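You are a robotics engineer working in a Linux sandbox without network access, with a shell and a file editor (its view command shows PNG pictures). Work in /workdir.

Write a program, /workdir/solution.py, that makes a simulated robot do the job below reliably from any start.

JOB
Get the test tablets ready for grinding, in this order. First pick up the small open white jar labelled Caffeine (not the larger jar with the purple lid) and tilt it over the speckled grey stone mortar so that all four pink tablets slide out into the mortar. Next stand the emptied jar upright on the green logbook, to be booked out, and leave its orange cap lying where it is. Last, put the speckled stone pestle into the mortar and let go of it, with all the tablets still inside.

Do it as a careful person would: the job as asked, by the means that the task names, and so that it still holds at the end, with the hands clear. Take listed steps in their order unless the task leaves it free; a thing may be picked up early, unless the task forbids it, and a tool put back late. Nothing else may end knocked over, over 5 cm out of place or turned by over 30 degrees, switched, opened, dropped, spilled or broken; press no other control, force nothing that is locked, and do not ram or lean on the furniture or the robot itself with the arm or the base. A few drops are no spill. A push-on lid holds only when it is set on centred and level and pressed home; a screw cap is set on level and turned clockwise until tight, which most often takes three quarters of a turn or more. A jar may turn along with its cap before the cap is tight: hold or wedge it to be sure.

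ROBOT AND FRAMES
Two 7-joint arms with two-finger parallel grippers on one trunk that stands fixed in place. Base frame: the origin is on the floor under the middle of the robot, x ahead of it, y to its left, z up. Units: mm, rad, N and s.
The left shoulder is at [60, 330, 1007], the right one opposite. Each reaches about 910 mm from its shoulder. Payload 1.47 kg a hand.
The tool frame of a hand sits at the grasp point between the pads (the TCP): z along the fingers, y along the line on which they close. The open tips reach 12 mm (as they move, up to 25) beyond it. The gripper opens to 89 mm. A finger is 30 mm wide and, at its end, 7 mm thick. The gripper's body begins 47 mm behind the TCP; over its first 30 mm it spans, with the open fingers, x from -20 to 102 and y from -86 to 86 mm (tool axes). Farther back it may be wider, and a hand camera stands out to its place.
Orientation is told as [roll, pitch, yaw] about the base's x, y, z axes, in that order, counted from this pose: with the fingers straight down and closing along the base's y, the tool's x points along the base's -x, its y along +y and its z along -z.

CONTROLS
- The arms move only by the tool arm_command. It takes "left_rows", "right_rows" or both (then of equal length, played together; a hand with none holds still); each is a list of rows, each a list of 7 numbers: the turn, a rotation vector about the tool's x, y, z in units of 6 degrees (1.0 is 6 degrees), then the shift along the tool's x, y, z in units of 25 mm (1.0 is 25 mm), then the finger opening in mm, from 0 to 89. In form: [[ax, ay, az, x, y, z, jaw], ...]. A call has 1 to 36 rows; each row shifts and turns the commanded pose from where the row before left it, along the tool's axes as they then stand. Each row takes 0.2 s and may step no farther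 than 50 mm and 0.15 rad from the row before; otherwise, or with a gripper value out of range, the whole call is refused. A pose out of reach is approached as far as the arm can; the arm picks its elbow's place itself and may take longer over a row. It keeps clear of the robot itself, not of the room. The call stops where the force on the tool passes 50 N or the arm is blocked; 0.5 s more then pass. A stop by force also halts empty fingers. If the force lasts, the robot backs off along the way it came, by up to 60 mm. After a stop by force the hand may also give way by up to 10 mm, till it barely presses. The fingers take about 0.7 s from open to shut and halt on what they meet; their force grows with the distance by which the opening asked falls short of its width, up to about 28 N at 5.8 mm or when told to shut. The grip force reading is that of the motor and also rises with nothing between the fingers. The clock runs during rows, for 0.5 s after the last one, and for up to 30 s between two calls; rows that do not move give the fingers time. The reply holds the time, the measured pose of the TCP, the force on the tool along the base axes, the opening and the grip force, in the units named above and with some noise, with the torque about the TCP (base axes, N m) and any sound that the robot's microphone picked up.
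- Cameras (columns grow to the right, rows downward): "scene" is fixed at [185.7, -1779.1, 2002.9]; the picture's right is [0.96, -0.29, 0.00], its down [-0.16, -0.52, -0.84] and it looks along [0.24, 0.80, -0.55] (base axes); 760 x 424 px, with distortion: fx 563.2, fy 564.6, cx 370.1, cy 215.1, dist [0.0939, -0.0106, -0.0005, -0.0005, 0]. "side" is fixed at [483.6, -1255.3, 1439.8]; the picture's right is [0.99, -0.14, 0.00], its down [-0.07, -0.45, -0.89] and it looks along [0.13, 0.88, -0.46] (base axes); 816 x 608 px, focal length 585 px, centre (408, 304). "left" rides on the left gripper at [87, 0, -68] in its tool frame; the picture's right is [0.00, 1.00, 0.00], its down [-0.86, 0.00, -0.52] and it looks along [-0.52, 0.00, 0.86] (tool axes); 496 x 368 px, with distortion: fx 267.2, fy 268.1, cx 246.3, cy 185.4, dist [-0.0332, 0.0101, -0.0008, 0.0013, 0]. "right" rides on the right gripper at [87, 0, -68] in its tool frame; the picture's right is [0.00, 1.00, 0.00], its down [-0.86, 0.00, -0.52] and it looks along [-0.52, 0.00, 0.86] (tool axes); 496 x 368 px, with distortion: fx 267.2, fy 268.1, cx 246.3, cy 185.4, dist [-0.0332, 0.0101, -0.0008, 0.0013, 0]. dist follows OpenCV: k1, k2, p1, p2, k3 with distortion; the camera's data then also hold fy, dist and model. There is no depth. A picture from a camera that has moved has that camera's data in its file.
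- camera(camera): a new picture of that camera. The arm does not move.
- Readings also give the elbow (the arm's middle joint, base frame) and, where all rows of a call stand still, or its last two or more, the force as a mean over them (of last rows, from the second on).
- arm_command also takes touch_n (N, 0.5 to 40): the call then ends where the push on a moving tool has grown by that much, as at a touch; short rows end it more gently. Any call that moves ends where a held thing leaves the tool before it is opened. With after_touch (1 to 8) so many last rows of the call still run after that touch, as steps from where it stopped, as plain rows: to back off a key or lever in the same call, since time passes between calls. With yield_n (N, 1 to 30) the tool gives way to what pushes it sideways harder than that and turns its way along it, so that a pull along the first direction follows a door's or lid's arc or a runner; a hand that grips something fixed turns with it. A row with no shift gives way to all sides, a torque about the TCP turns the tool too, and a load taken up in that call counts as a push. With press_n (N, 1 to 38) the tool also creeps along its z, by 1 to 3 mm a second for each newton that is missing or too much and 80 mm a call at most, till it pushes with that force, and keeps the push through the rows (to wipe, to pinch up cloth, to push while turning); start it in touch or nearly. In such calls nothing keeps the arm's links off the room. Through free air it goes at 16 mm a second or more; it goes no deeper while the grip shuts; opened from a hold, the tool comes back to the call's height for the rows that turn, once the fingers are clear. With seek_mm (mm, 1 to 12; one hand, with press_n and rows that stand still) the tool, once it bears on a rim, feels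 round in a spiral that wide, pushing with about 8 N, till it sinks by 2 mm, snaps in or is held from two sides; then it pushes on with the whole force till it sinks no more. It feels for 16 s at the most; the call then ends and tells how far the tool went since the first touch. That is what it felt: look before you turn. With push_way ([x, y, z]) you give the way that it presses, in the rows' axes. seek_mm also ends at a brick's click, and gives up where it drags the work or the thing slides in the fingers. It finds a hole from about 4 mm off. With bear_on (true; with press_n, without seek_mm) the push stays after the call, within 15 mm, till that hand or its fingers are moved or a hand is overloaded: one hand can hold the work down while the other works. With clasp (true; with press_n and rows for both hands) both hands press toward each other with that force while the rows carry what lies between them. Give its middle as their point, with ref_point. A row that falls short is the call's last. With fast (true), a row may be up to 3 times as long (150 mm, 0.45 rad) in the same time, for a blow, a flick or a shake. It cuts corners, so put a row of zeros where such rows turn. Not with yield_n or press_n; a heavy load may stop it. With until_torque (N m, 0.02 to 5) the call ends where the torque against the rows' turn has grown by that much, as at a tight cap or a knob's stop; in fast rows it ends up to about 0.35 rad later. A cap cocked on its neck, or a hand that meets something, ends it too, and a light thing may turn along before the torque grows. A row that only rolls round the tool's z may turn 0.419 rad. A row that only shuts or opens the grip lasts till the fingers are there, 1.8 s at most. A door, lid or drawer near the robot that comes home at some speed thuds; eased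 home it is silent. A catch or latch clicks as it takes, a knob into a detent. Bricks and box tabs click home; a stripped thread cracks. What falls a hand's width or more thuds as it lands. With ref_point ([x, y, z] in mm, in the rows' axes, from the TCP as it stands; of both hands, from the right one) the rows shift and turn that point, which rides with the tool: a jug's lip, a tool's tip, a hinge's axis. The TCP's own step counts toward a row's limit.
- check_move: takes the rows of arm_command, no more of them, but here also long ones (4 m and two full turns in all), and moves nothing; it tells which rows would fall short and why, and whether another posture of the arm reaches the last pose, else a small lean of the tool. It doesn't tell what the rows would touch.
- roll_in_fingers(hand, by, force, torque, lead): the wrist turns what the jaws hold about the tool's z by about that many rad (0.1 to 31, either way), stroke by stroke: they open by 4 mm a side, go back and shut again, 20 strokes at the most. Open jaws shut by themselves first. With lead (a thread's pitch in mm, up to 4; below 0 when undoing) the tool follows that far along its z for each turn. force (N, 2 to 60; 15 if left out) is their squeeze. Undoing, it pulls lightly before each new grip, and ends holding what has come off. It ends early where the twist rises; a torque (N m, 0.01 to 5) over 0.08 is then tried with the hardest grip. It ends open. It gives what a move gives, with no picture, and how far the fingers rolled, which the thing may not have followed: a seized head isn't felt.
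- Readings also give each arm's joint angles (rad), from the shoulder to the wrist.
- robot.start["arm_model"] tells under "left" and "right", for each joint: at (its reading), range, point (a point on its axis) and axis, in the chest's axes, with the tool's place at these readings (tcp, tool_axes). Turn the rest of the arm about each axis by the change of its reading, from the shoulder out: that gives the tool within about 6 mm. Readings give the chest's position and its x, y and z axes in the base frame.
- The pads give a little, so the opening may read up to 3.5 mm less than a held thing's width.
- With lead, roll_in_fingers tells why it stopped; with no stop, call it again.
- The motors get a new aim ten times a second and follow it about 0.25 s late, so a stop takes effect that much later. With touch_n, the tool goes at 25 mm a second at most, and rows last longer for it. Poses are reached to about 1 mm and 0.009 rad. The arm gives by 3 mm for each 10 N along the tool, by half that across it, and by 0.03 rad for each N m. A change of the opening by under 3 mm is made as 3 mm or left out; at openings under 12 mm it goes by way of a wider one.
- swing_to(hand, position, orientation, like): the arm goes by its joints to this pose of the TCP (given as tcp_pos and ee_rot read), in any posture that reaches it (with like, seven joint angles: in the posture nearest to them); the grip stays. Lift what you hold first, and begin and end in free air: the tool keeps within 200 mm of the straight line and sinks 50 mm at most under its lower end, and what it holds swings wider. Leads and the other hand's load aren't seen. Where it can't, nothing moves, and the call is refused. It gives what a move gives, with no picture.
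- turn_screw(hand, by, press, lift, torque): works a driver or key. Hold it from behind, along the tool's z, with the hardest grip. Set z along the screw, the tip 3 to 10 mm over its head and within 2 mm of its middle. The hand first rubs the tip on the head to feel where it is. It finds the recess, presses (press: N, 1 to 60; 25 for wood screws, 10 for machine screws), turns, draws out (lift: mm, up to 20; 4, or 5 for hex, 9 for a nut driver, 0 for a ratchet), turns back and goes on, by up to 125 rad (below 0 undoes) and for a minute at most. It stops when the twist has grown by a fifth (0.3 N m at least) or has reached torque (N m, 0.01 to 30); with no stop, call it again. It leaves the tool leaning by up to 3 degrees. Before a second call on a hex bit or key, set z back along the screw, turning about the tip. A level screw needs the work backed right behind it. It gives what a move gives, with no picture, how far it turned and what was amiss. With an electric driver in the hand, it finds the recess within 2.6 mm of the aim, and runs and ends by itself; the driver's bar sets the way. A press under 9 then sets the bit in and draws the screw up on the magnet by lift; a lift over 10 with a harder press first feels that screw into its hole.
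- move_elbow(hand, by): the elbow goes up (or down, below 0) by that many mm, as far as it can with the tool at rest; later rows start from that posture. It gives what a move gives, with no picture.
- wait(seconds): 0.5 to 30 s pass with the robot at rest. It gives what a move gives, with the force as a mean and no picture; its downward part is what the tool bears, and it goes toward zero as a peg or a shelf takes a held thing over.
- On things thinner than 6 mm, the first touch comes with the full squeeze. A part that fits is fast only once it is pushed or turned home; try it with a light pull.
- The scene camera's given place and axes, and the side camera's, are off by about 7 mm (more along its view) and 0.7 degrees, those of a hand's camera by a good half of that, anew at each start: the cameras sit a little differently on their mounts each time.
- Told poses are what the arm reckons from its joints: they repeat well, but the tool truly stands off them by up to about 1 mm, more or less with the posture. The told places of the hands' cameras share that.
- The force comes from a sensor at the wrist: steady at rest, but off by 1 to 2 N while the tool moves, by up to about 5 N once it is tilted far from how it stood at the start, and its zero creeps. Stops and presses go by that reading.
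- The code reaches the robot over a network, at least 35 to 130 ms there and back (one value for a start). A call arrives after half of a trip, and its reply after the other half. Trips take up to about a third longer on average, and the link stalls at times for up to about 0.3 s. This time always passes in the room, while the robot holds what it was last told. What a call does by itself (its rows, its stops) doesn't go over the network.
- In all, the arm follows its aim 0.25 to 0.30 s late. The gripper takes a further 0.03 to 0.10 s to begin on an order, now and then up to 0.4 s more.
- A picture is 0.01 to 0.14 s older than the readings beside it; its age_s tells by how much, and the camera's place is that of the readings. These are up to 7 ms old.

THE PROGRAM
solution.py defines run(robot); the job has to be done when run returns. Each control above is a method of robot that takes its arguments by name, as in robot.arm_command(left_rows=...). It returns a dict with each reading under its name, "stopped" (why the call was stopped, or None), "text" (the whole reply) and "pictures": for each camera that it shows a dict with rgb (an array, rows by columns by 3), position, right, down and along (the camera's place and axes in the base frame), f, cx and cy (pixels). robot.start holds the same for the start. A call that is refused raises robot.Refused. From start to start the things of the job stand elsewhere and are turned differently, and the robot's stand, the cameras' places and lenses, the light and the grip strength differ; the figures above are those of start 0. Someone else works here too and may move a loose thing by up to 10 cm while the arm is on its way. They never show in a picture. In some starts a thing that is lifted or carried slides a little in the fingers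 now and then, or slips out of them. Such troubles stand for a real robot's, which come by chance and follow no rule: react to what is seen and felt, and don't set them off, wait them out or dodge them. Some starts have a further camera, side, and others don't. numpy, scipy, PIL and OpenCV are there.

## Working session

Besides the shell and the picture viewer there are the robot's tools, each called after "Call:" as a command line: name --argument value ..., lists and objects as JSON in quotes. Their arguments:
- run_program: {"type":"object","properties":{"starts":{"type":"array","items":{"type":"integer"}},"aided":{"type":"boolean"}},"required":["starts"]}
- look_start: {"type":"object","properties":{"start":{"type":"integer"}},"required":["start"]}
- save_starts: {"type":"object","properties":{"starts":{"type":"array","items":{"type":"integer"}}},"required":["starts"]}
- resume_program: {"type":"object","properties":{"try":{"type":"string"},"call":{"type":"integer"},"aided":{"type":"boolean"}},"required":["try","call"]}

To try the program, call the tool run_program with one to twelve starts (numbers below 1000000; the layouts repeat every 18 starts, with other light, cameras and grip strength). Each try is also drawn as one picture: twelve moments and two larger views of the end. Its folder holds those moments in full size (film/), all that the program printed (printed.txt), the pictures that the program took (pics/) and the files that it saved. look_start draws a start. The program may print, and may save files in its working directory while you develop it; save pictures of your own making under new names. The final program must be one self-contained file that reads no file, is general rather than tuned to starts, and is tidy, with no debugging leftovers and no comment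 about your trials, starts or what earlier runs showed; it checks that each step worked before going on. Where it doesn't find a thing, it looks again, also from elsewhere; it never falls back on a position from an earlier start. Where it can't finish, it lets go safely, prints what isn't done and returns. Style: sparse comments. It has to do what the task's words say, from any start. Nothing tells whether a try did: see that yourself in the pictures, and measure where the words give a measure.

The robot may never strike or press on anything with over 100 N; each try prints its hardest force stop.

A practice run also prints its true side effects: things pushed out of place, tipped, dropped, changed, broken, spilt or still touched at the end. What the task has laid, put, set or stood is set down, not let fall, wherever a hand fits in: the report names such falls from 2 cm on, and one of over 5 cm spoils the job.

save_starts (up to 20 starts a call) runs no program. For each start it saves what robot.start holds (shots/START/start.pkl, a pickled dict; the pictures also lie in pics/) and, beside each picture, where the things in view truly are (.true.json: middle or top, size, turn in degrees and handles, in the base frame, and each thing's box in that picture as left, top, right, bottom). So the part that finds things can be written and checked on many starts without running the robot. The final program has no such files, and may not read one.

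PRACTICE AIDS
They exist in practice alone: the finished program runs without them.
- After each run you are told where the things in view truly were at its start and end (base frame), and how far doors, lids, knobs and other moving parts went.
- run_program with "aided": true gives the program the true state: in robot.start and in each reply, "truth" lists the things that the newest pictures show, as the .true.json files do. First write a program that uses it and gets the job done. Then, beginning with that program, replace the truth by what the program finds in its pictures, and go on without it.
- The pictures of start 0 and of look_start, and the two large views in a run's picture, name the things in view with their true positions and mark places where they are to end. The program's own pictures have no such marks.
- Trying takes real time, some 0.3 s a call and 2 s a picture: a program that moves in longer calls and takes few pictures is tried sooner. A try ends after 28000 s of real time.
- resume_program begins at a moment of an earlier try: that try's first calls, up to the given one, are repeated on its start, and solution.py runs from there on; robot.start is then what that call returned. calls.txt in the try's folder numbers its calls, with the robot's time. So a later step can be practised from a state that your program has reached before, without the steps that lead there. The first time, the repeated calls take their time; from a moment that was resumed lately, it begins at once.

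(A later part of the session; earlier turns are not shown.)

View /workdir/v/sc0.png

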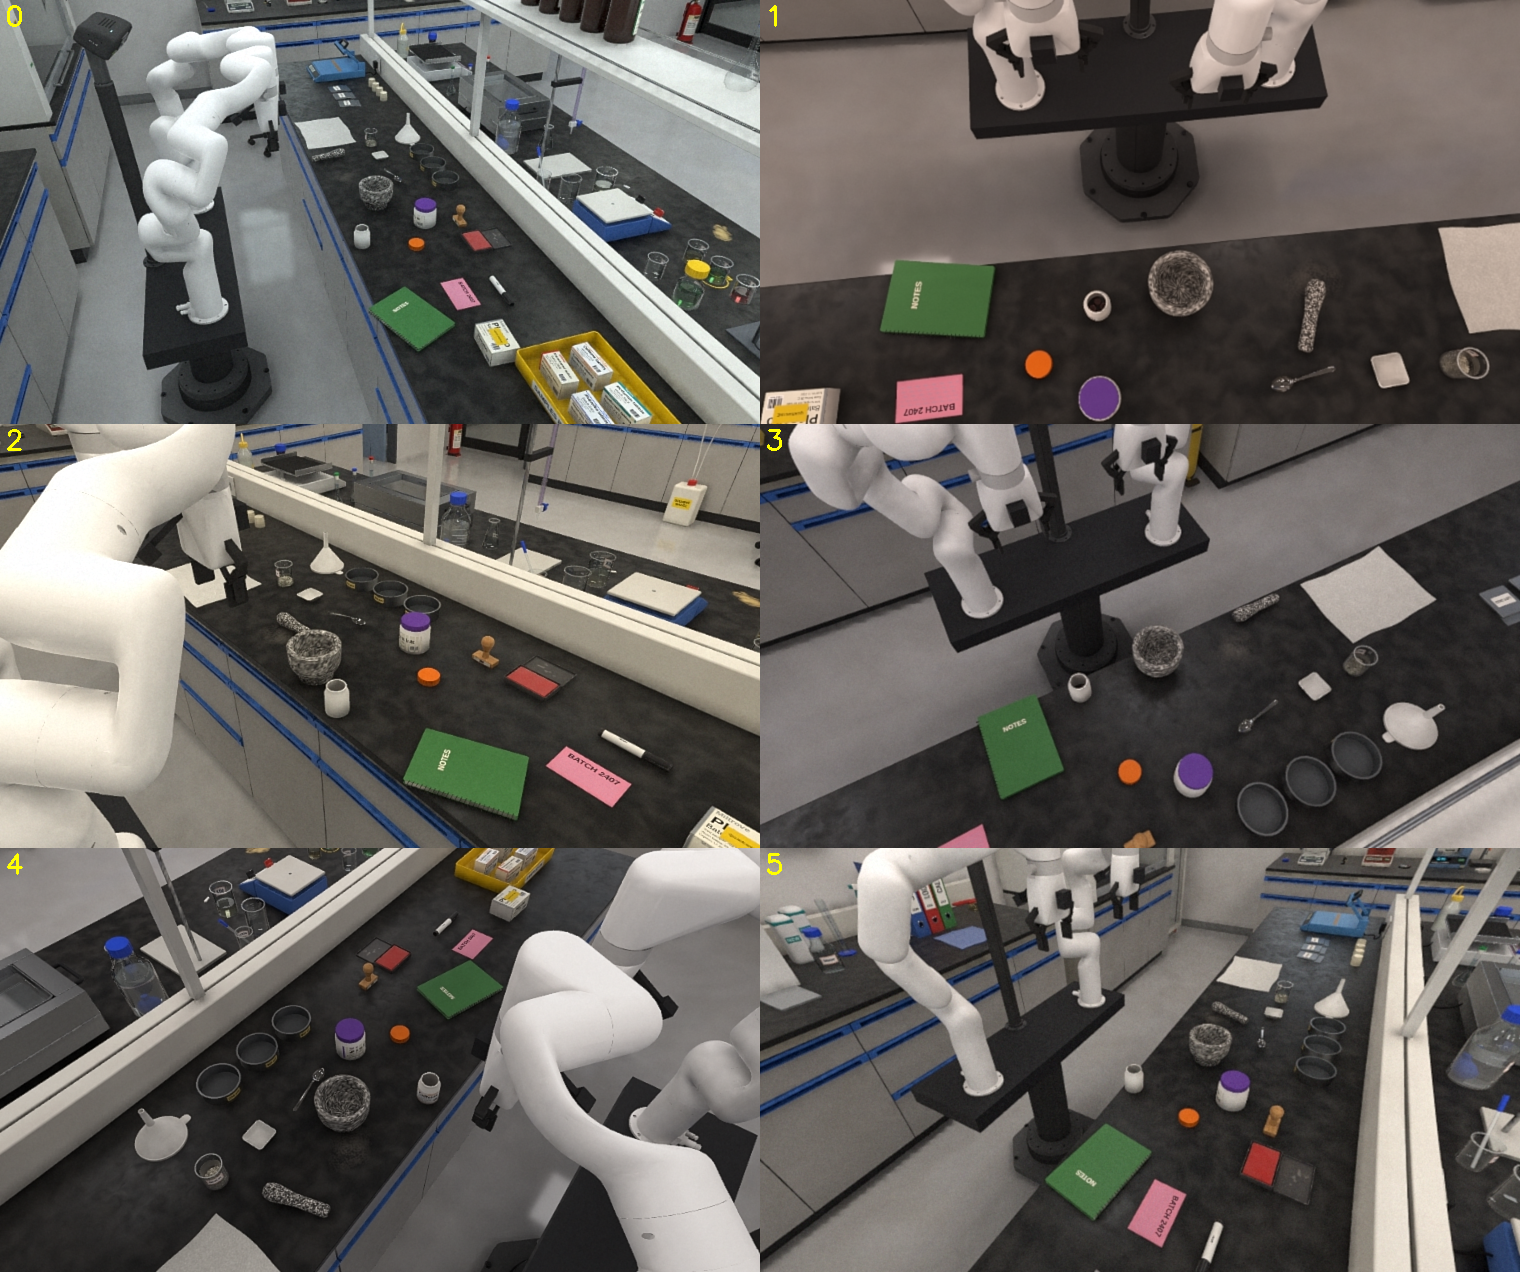

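View /workdir/v/sc1.png

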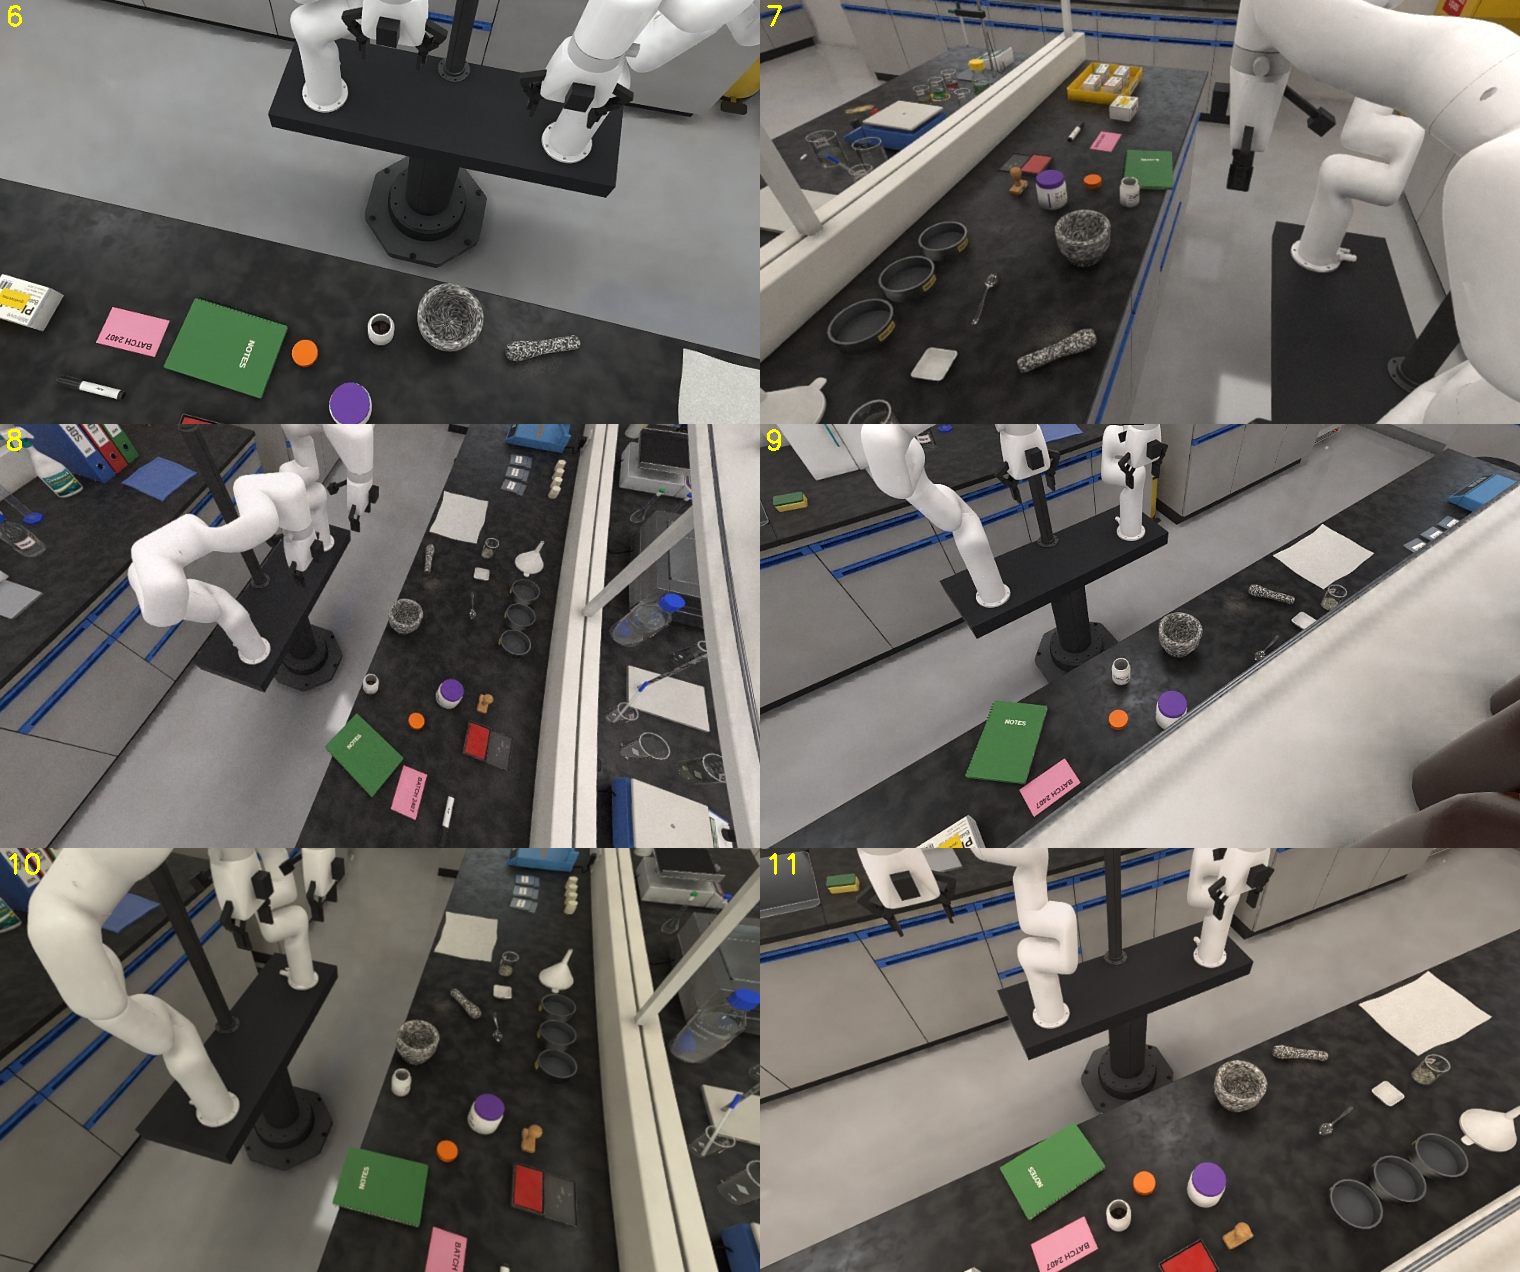

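View /workdir/v/sc2.png

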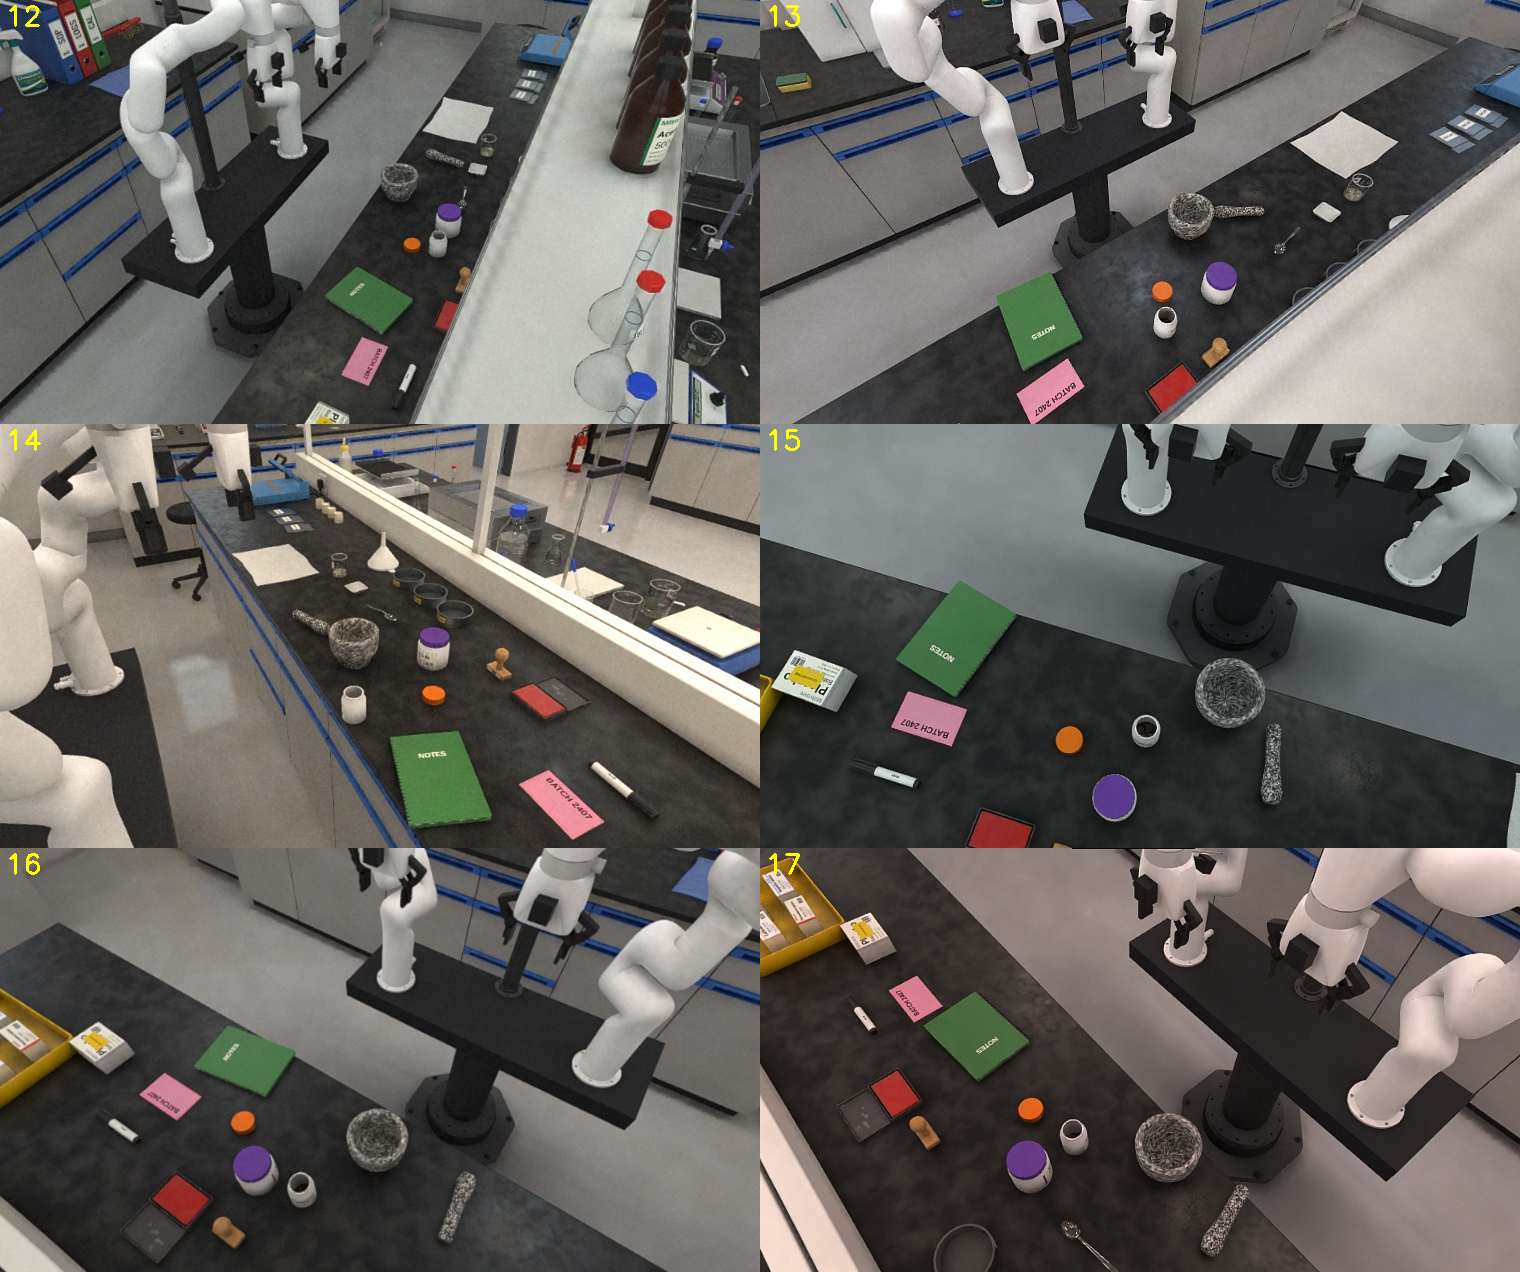

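View /workdir/v/r0.png

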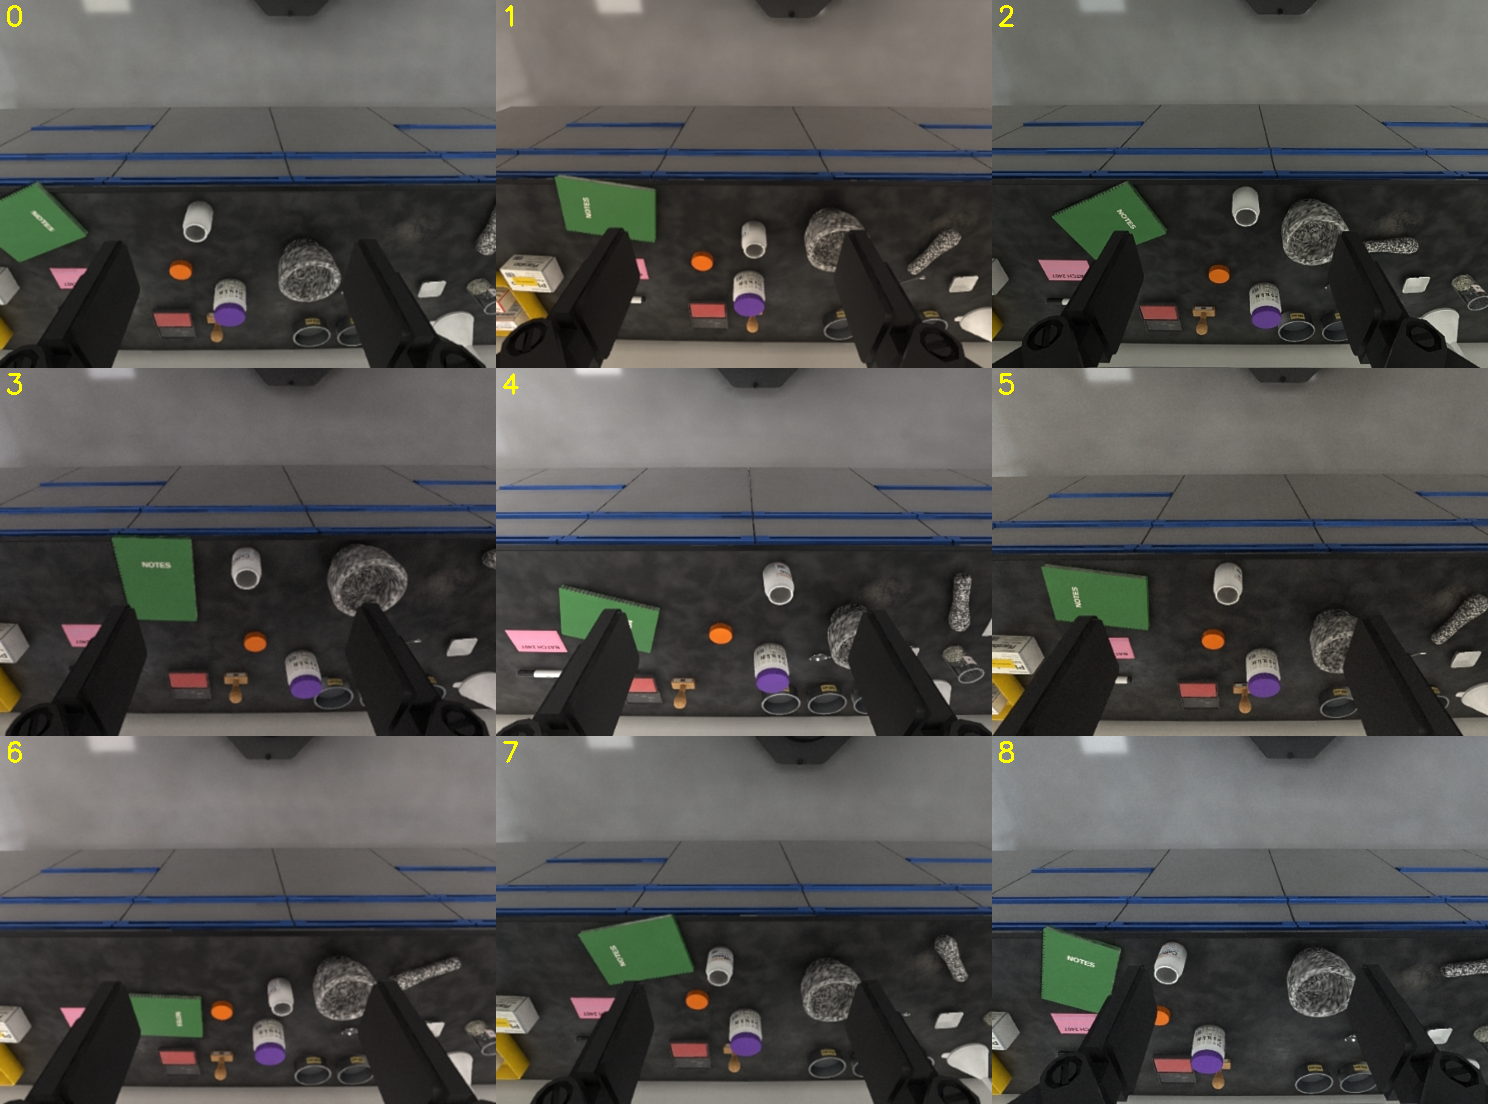

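```bash
cd /workdir; mkdir -p dev; cat > dev/lib0.py <<'EOF'
import numpy as np, cv2, pickle
from scipy.spatial.transform import Rotation as Rot
R0 = np.diag([-1., 1., -1.])
def rot(v): return Rot.from_rotvec(v).as_matrix()
def unit(v): v=np.asarray(v,float); return v/np.linalg.norm(v)
class Arm:
    def __init__(s, robot, hand):
        s.robot, s.hand = robot, hand
        s.take(robot.start); s.jaw = s.r[hand+'_finger_gap']
    def take(s, r):
        s.r = r
        s.p = np.array(r[s.hand+'_tcp_pos'], float)
        s.R = Rot.from_euler('xyz', r[s.hand+'_ee_rot']).as_matrix() @ R0
        s.q = np.array(r[s.hand+'_joint angles'])
        return r
    def rows(s, poses, step=40, turn=0.12, jaw=None):
        if jaw is not None: s.jaw = jaw
        p, R = s.p, s.R; out=[]
        for p1, R1 in poses:
            p1=np.asarray(p1,float)
            w = Rot.from_matrix(R.T@R1).as_rotvec()
            n = max(1, int(np.ceil(max(np.linalg.norm(p1-p)/step, np.linalg.norm(w)/turn))))
            d=(p1-p)/n
            for i in range(n):
                out.append([*(w/n/np.radians(6)), *(R.T@d/25), s.jaw])
                R = R@rot(w/n)
            p=p1
        return [[float(x) for x in r] for r in out]
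    def go(s, poses, step=40, turn=0.12, jaw=None, **kw):
        rows = s.rows(poses, step, turn, jaw)
        for i in range(0, len(rows), 36):
            r = s.take(s.robot.arm_command(**{s.hand+'_rows': rows[i:i+36]}, **kw))
            if r['stopped']: print('STOP', r['stopped']); break
        p1,R1=poses[-1]
        print('go',s.hand,'t',r['time'],np.round(p1),'err',np.round(s.p-p1,1),round(np.linalg.norm(Rot.from_matrix(s.R.T@R1).as_rotvec()),3),'q',s.q,'F',r[s.hand+'_contact_force'],'gap',r[s.hand+'_finger_gap'])
        return r
    def grip(s, jaw):
        s.jaw=jaw
        return s.take(s.robot.arm_command(**{s.hand+'_rows': [[0,0,0,0,0,0,jaw]]}))
def frame(z, x):
    z=unit(z); x=unit(np.asarray(x,float)-z*(np.dot(x,z))); return np.column_stack([x,np.cross(z,x),z])
CAM=np.array([87,0,-68.]); 
def look_pose(target, dist, az, elev, top=False):
    "camera looks at target along azimuth az, elev below horizontal"
    a=np.array([np.cos(az)*np.cos(elev),np.sin(az)*np.cos(elev),-np.sin(elev)])
    up=np.array([np.cos(az)*np.sin(elev),np.sin(az)*np.sin(elev),np.cos(elev)])
    dn = -up if top else up
    W=np.column_stack([np.cross(dn,a),dn,a])
    T=np.column_stack([[0,1,0],unit([-.856,0,-.517]),unit([-.517,0,.856])])
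    R=W@T.T
    return np.asarray(target)-dist*a-R@CAM, R
def truth(r,name):
    t=r['truth']; t=t['things'] if isinstance(t,dict) else t
    return [x for x in t if x['name']==name]
EOF
cat > dev/e1.py <<'EOF'
def run(robot):
    print(robot.start['truth'])
    R=Arm(robot,'right'); L=Arm(robot,'left')
    T={n:np.array(truth(robot.start,n)[0]['centre']) for n in ['tablet jar','mortar','pestle']}
    d=np.radians
    log=[]
    def snap(a):
        r=robot.camera(camera=a.hand); log.append(r)
    r=R.go([look_pose(T['tablet jar']+[0,0,36],190,0,d(90))]); print(r['text']); print(list(r.keys()), list(r['pictures'].keys()))
    r=robot.camera(camera='right'); print(r['text'], list(r.keys()), r.get('truth')); log.append(r)
    R.go([look_pose(T['tablet jar']+[0,0,36],150,0,d(85))]); snap(R)
    R.go([look_pose(T['tablet jar']+[0,0,20],160,0,d(45))]); snap(R)
    R.go([look_pose(T['tablet jar']+[0,0,0],170,0,d(20))]); snap(R)
    R.go([look_pose(T['tablet jar']+[0,0,0],300,0,d(60))]); 
    R.go([look_pose(T['mortar']+[0,0,45],180,0,d(88))]); snap(R)
    R.go([look_pose(T['mortar']+[0,0,30],220,0,d(45))]); snap(R)
    R.go([look_pose(T['mortar']+[0,0,0],260,0,d(15))]); snap(R)
    R.go([([400,-300,1200],R0)])
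    L.take(R.r)
    L.go([look_pose(T['pestle'],220,d(-30),d(88))]); snap(L)
    L.go([look_pose(T['pestle'],170,d(-85),d(80))]); snap(L)
    pickle.dump(log,open('log.pkl','wb'))
EOF
cat dev/lib0.py dev/e1.py > solution.py
```

```text
(no output)
```

Call:
run_program --starts '[0]' --aided true

```text
start 0: the program ran to its end; ended at 24 s after 20 calls; force stops 0; side effects: none; picture: runs/002_start0/film.png
truly, at the start (base frame, mm): tablet jar middle [595.0, -288.0, 886.0], turned 120.0 degrees; mortar middle [718.0, -57.0, 895.0], turned -176.0 degrees; sample logbook middle [627.0, -675.0, 856.0], turned 24.0 degrees; pestle middle [632.0, 362.0, 869.0], turned 6.0 degrees
truly, at the end (base frame, mm): tablet jar middle [595.0, -288.0, 886.0], turned 120.0 degrees; mortar middle [718.0, -57.0, 895.0], turned -176.0 degrees; sample logbook middle [627.0, -675.0, 856.0], turned 24.0 degrees; pestle middle [632.0, 362.0, 869.0], turned 6.0 degrees; weighing boat middle [848.0, 300.0, 858.0], turned -85.0 degrees; beaker middle [848.0, 430.0, 886.0], turned -90.0 degrees; sampling spoon middle [848.0, 130.0, 857.0], turned -80.0 degrees; bench towel middle [679.0, 628.0, 851.0], its own corners [[558.0, 779.0, 852.0], [567.0, 481.0, 852.0], [790.0, 481.0, 851.0], [782.0, 779.0, 851.0]], 100% lying open; prep bench fourth drawer middle [744.0, 140.0, 692.0], slid to 0.0 (shut 0.0, open 380.0)
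truly, parts that move: prep bench fifth drawer slides from 0 (shut) to 380 (open) mm: 0 at the start, 0 to 0 on the way, 0 at the end; prep bench fourth drawer slides from 0 (shut) to 380 (open) mm: 0 at the start, 0 to 0 on the way, 0 at the end
 6.0, 'tilt': 0, 'foot_top_z': [850.0, 889.0], 'handles': [[602.0, 359.0, 866.0]]}, {'name': 'tablet jar cap', 'centre': [770.0, -351.0, 858.0], 'size': [52.0, 52.0, 16.0], 'yaw': -90.0, 'tilt': 0, 'foot_top_z': [850.0, 866.0]}, {'name': 'granulate jar cap', 'centre': [848.0, -231.0, 927.0], 'size': [74.0, 74.0, 16.0], 'yaw': -96.0, 'tilt': 0, 'foot_top_z': [919.0, 935.0]}, {'name': 'granulate jar', 'centre': [848.0, -231.0, 891.0], 'size': [80.0, 80.0, 82.0], 'yaw': -96.0, 'tilt': 0, 'foot_top_z': [850.0, 932.0]}, {'name': 'prep bench fifth drawer', 'centre': [744.0, -300.0, 692.0], 'handles': [[566.0, -300.0, 777.0]], 'moves': 'slides', 'axis': [-1.0, 0.0, 0.0], 'now': 0.0, 'shut_open': [0.0, 380.0]}, {'name': 'rubber stamp', 'centre': [968.0, -270.0, 889.0], 'size': [62.0, 32.0, 78.0], 'yaw': -90.0, 'tilt': 0, 'foot_top_z': [850.0, 928.0], 'handles': [[968.0, -270.0, 911.0]]}, {'name': 'release card', 'centre': [810.0, -620.0, 851.0], 'size': [127.0, 76.0, 2.0], 'yaw': -90.0, 'tilt': 0, 'foot_top_z': [850.0, 852.0]}]
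go right t 4.1 [ 630. -288.  972.] err [-2.  -0.4 -0.9] 0.005 q [ 0.061  1.028 -0.007  0.438  0.037  2.133 -3.068] F [-0.4, -0.3, 0.1] gap 89.0
go right t 6.2 [ 583. -288.  974.] err [ 0.5 -0.3  1.3] 0.004 q [ 0.028  0.014  0.059  2.075 -0.035  0.813 -3.032] F [-0.2, 0.4, 0.0] gap 89.0
go right t 7.9 [ 546. -288.  946.] err [ 0.2  0.4 -0.4] 0.007 q [-0.075 -0.192  0.129  2.635 -0.265  0.019 -2.82 ] F [-0.1, 0.9, -0.2] gap 89.0
go right t 10.0 [ 531. -288. 1076.] err [ 0.3  0.2 -0.4] 0.006 q [ 1.120e-01 -5.000e-03 -2.300e-02  1.731e+00 -2.000e-03  1.435e+00
 -3.054e+00] F [0.0, 0.2, -0.3] gap 89.0
go right t 11.8 [ 755.  -57. 1018.] err [-121.5 -125.3   31. ] 0.266 q [ 0.218  0.922  0.038  0.386  0.031  2.072 -2.88 ] F [-0.1, 0.1, -0.5] gap 89.0
go right t 13.6 [ 663.  -57. 1035.] err [-0.4 -1.1 -0.8] 0.008 q [ 0.408  0.492  0.07   1.248 -0.147  1.196 -2.635] F [-0.3, 0.2, -0.3] gap 89.0
go right t 15.3 [577. -57. 974.] err [0.1 0.2 1. ] 0.01 q [ 0.595  0.075 -0.066  2.164 -1.079  0.41  -1.698] F [0.0, 0.3, 0.1] gap 89.0
go right t 18.1 [ 400 -300 1200] err [ 1.7  0.4 -1.1] 0.013 q [ 0.632 -0.396 -0.382  1.719 -0.141  1.787 -2.906] F [0.0, 0.4, -0.2] gap 89.0
go left t 21.7 [662. 344. 987.] err [-54.8 -51.4  42.1] 0.141 q [-0.304  1.169  1.787  0.726 -1.433  2.417 -3.058] F [0.2, 0.0, -0.5] gap 89.0
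go left t 23.4 [634. 335. 942.] err [-26.2 -39.9  85.5] 1.044 q [-0.298  1.227  1.929  0.745 -1.574  2.471 -3.065] F [0.3, -0.4, -0.5] gap 89.0
```

```bash
cd /workdir; ls runs/002_start0 runs/002_start0/pics; cut -c1-900 runs/002_start0/printed.txt | sed -n 2,45p; head -c 1200 runs/002_start0/calls.txt
```

```text
runs/002_start0:
calls.txt
film
film.png
log.pkl
pics
printed.txt
solution.py

runs/002_start0/pics:
000_left.json
000_left.png
000_right.json
000_right.png
000_scene.json
000_scene.png
000_side.json
000_side.png
002_right.json
002_right.png
004_right.json
004_right.png
007_right.json
007_right.png
009_right.json
009_right.png
013_right.json
013_right.png
015_right.json
015_right.png
017_right.json
017_right.png
021_left.json
021_left.png
024_left.json
024_left.png
go right t 2.8 [ 634. -288. 1009.] err [-38.   12.2  29.8] 0.074 q [ 0.091  0.937 -0.047  0.398  0.082  2.274 -3.054] F [-0.2, 0.6, -0.1] gap 89.0
time: 2.8
left_tcp_pos: [382.5, 83.9, 1201.7]
left_ee_rot: [0.0, -0.002, 0.0]
left_contact_force: [-0.1, -0.6, 0.0]
left_ft_torque: [0.07, -0.02, 0.0]
left_finger_gap: 89.0
left_grip_force: 0.0
left_joint angles: [0.597, -0.147, 0.049, 1.518, 0.007, 1.77, -2.496]
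left_elbow: [66.1, 322.9, 1304.9]
right_tcp_pos: [596.3, -275.8, 1038.6]
right_ee_rot: [0.004, 0.469, 0.005]
right_contact_force: [-0.2, 0.6, -0.1]
right_ft_torque: [-0.07, -0.04, 0.03]
right_finger_gap: 89.0
right_grip_force: 0.1
right_joint angles: [0.091, 0.937, -0.047, 0.398, 0.082, 2.274, -3.054]
right_elbow: [326.0, -308.1, 1138.1]
right hand out of reach, approached as far as the arm can: row 9 (row 9: joint 7 at its end (1 is at the shoulder); short by 12.0 mm and 0.017 rad)
right joints allow a turn about the tool's z of: [6.283, 0.0]
chest position: [0.1, 0.1, 1007.0]
chest axes: [[1.0, 0.0, -0.0001], [0.0, 1.0, 0.0], [0.0001, 0.0, 1.0]]
['stopped', 'text', 'time', 'left_tcp_pos', 'left_ee_rot', 'left_contact_force', 'left_ft_torque', 'left_finger_gap', 'left_grip_force', 'left_joint angles', 'left_elbow', 'right_tcp_pos', 'right_ee_rot', 'right_contact_force', 'right_ft_torque', 'right_finger_gap', 'right_grip_force', 'right_joint angles', 'right_elbow', 'right hand out of reach, approached as far as the arm can', "right joints allow a turn about the tool's z of", 'chest position', 'chest axes', 'truth', 'pictures'] []
taken ['stopped', 'text', 'taken', 'truth', 'pictures'] [{'name': 'tablet jar', 'centre': [595.0, -288.0, 886.0], 'size': [54.0, 54.0, 72.0], 'yaw': 120.0, 'tilt': 0, 'foot_top_z': [850.0, 922.0]}, {'name': 'mortar', 'centre': [718.0, -57.0, 895.0], 'size': [130.0, 127.0, 90.0], 'yaw': -176.0, 'tilt': 0, 'foot_top_z': [850.0, 940.0]}, {'name': 'tablet', 'centre': [590.0, -277.0, 857.0], 'size': [15.0, 15.0, 6.0], 'yaw': 115.0, 'tilt': 0, 'foot_top_z': [854.0, 860.0]}, {'name': 'tablet', 'centre': [584.0, -293.0, 857.0], 'size': [15.0, 15.0, 6.0], 'yaw': 155.0, 'tilt': 0, 'foot_top_z': [854.0, 860.0]}, {'name': 'tablet', 'centre': [600.0, -299.0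, 857.0], 'size': [15.0, 15.0, 6.0], 'yaw': -165.0, 'tilt': 0, 'foot_top_z': [854.0, 860.0]}, {'name': 'tablet', 'centre': [606.0, -283.0, 857.0], 'size': [15.0, 15.0, 6.0], 'yaw': -125.0, 'tilt': 0, 'foot_top_z': [854.0, 860.0]}, {'name': 'sample 
go right t 4.1 [ 630. -288.  972.] err [-2.  -0.4 -0.9] 0.005 q [ 0.061  1.028 -0.007  0.438  0.037  2.133 -3.068] F [-0.4, -0.3, 0.1] gap 89.0
go right t 6.2 [ 583. -288.  974.] err [ 0.5 -0.3  1.3] 0.004 q [ 0.028  0.014  0.059  2.075 -0.035  0.813 -3.032] F [-0.2, 0.4, 0.0] gap 89.0
go right t 7.9 [ 546. -288.  946.] err [ 0.2  0.4 -0.4] 0.007 q [-0.075 -0.192  0.129  2.635 -0.265  0.019 -2.82 ] F [-0.1, 0.9, -0.2] gap 89.0
go right t 10.0 [ 531. -288. 1076.] err [ 0.3  0.2 -0.4] 0.006 q [ 1.120e-01 -5.000e-03 -2.300e-02  1.731e+00 -2.000e-03  1.435e+00
 -3.054e+00] F [0.0, 0.2, -0.3] gap 89.0
go right t 11.8 [ 755.  -57. 1018.] err [-121.5 -125.3   31. ] 0.266 q [ 0.218  0.922  0.038  0.386  0.031  2.072 -2.88 ] F [-0.1, 0.1, -0.5] gap 89.0
go right t 13.6 [ 663.  -57. 1035.] err [-0.4 -1.1 -0.8] 0.008 q [ 0.408  0.492  0.07   1.248 -0.147  1.196 -2.635] F [-0.3, 0.2, -0.3] gap 89.0
go right t 15.3 [577. -57. 974.] err [0.1 0.2 1. ] 0.01 q [ 0.595  0.075 -0.066  2.164 -1.079  0.41  -1.698] F [0.0, 0.3, 0.1] gap 89.0
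go right t 18.1 [ 400 -300 1200] err [ 1.7  0.4 -1.1] 0.013 q [ 0.632 -0.396 -0.382  1.719 -0.141  1.787 -2.906] F [0.0, 0.4, -0.2] gap 89.0
go left t 21.7 [662. 344. 987.] err [-54.8 -51.4  42.1] 0.141 q [-0.304  1.169  1.787  0.726 -1.433  2.417 -3.058] F [0.2, 0.0, -0.5] gap 89.0
go left t 23.4 [634. 335. 942.] err [-26.2 -39.9  85.5] 1.044 q [-0.298  1.227  1.929  0.745 -1.574  2.471 -3.065] F [0.3, -0.4, -0.5] gap 89.0
1 2.8 s arm_command
2 2.9 s camera
3 4.1 s arm_command
4 4.2 s camera
5 6.2 s arm_command
6 6.3 s camera
7 7.9 s arm_command
8 8.0 s camera
9 10.0 s arm_command
10 11.8 s arm_command
11 11.9 s camera
12 13.6 s arm_command
13 13.7 s camera
14 15.3 s arm_command
15 15.4 s camera
16 18.1 s arm_command
17 21.7 s arm_command
18 21.8 s camera
19 23.4 s arm_command
20 23.5 s camera
```

```bash
cd /workdir; cat > dev/mont.py <<'EOF'
import sys,cv2,numpy as np,os
# usage: mont.py out cols scale files...
out,cols,sc=sys.argv[1],int(sys.argv[2]),float(sys.argv[3]); ims=[]
for f in sys.argv[4:]:
    im=cv2.imread(f); im=cv2.resize(im,None,fx=sc,fy=sc,interpolation=cv2.INTER_AREA if sc<1 else cv2.INTER_CUBIC)
    p=f.split('/'); cv2.putText(im,(p[1].split('_')[-1]+' ' if len(p)>2 else '')+os.path.basename(f)[:-4],(4,14),0,0.45,(0,255,255),1); ims.append(im)
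h=max(i.shape[0] for i in ims); w=max(i.shape[1] for i in ims)
ims=[cv2.copyMakeBorder(i,0,h-i.shape[0],0,w-i.shape[1],0) for i in ims]
while len(ims)%cols: ims.append(np.zeros_like(ims[0]))
cv2.imwrite(out,np.vstack([np.hstack(ims[r:r+cols]) for r in range(0,len(ims),cols)]))
EOF
python3 dev/mont.py v/m.png 3 1 runs/002_start0/pics/0{02,04,07,09,13,15,17}_right.png runs/002_start0/pics/02*_left.png
```

```text
(no output)
```

View /workdir/v/m.png

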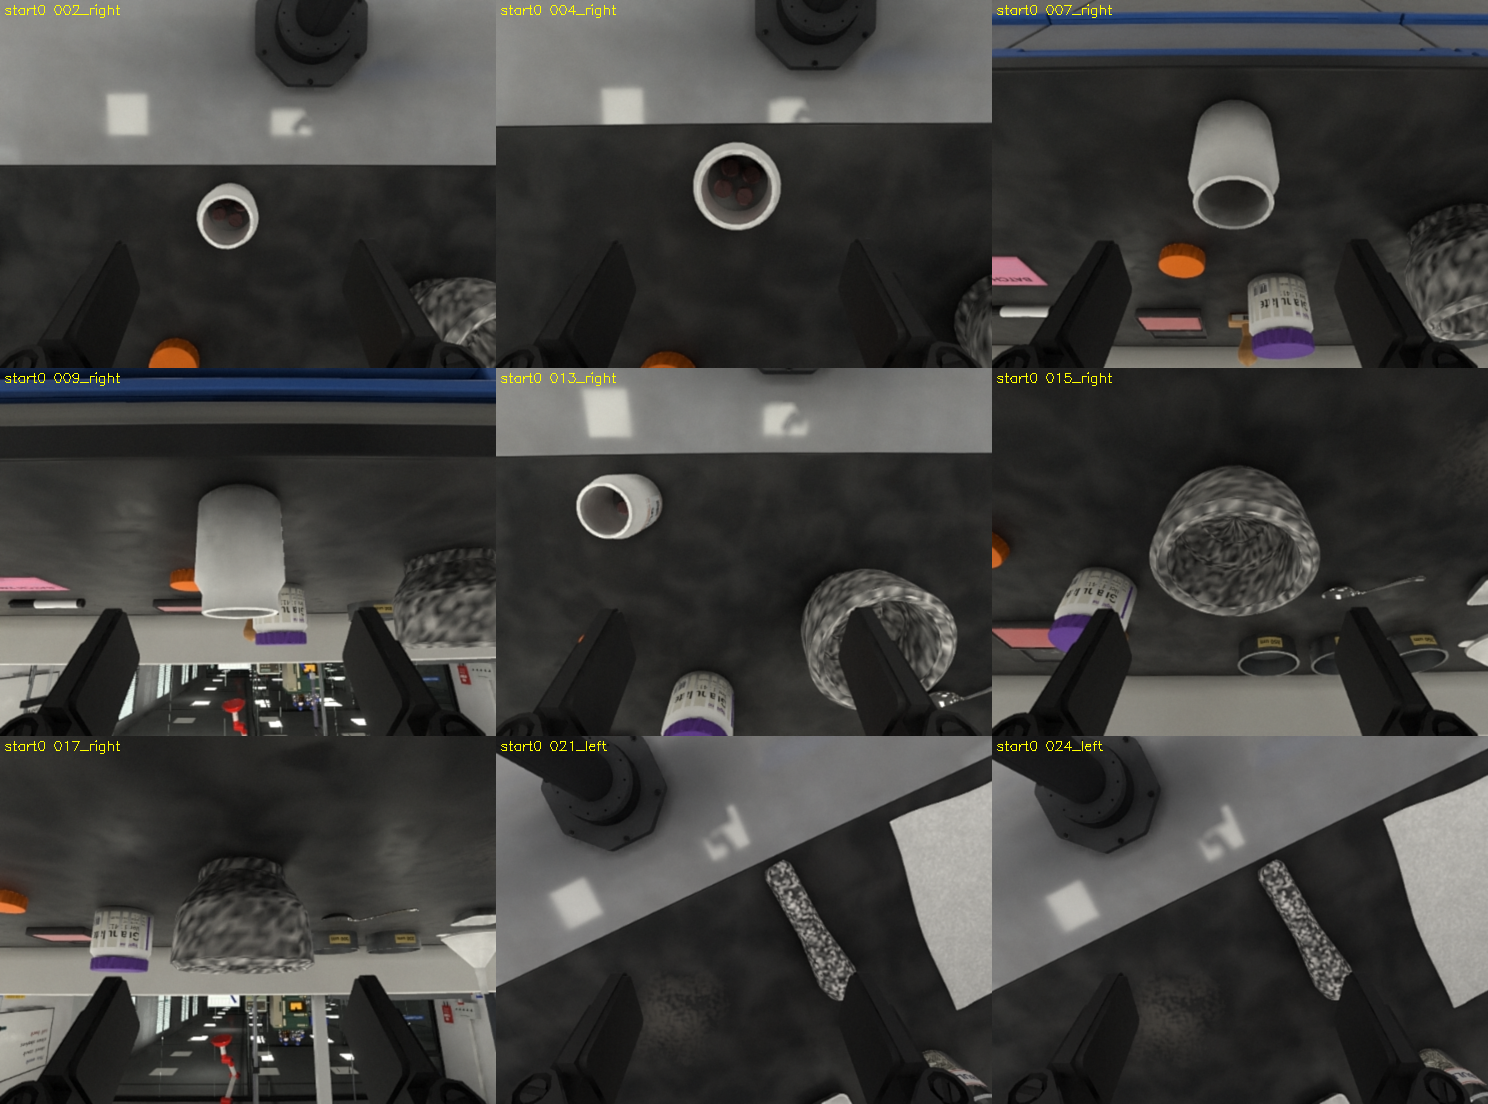

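```bash
cd /workdir; cat > dev/geo.py <<'EOF'
import numpy as np, cv2, json, pickle
def loadpic(f):
    d=json.load(open(f[:-4]+'.json')); d['rgb']=cv2.imread(f)[:,:,::-1].copy(); return d
def proj(c,P):
    P=np.atleast_2d(P)-np.array(c['position']); M=np.array([c['right'],c['down'],c['along']]); X=P@M.T
    x,y=X[:,0]/X[:,2],X[:,1]/X[:,2]; k1,k2,p1,p2,k3=c.get('dist',[0]*5); r2=x*x+y*y; g=1+k1*r2+k2*r2*r2+k3*r2**3
    return np.c_[c['f']*(x*g+2*p1*x*y+p2*(r2+2*x*x))+c['cx'], c.get('fy',c['f'])*(y*g+p1*(r2+2*y*y)+2*p2*x*y)+c['cy']]
def rays(c,uv):
    K=np.array([[c['f'],0,c['cx']],[0,c.get('fy',c['f']),c['cy']],[0,0,1]])
    xy=cv2.undistortPoints(np.asarray(uv,float).reshape(-1,1,2),K,np.array(c.get('dist',[0]*5),float)).reshape(-1,2)
    return np.c_[xy,np.ones(len(xy))]@np.array([c['right'],c['down'],c['along']])
def onz(c,uv,z):
    r=rays(c,uv); p=np.array(c['position']); return p+r*((z-p[2])/r[:,2])[:,None]
def planeview(c,o,ex,ey,w,h,s):
    u,v=np.meshgrid(np.arange(-w/2,w/2,1/s),np.arange(h/2,-h/2,-1/s))
    P=np.array(o)+u.reshape(-1,1)*np.array(ex)+v.reshape(-1,1)*np.array(ey)
    m=proj(c,P).reshape(*u.shape,2).astype(np.float32)
    im=cv2.remap(c['rgb'],m[...,0],m[...,1],cv2.INTER_CUBIC)[:,:,::-1].copy()
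    im=(255*(im/255.)**0.7).astype(np.uint8)
    for k in range(-int(w/2)//10*10,int(w/2)+1,10):
        for j in range(-int(h/2)//10*10,int(h/2)+1,10):
            cv2.circle(im,(int((k+w/2)*s),int((h/2-j)*s)),2 if (k==0 or j==0) else 1,(0,0,255) if (k==0 or j==0) else (0,255,0),-1)
    return im
EOF
python3 - <<'EOF'
import sys; sys.path.insert(0,'dev')
from geo import *
d='runs/002_start0/pics/'
a=planeview(loadpic(d+'009_right.png'),[595,-288,890],[0,-1,0],[0,0,1],100,100,4)
b=planeview(loadpic(d+'004_right.png'),[595,-288,922],[0,-1,0],[1,0,0],100,100,4)
c=planeview(loadpic(d+'017_right.png'),[718,-57,900],[0,-1,0],[0,0,1],160,100,4)
e=planeview(loadpic(d+'015_right.png'),[718,-57,940],[0,-1,0],[1,0,0],160,160,3)
t=np.radians(6)
f=planeview(loadpic(d+'021_left.png'),[632,362,868],[np.cos(t),np.sin(t),0],[-np.sin(t),np.cos(t),0],180,96,5)
top=np.hstack([a,b,c]); bot=np.hstack([e,f]); bot=cv2.copyMakeBorder(bot,0,0,0,top.shape[1]-bot.shape[1],0)
cv2.imwrite('v/m.png',np.vstack([top,bot]))
EOF
```

```text
(no output)
```

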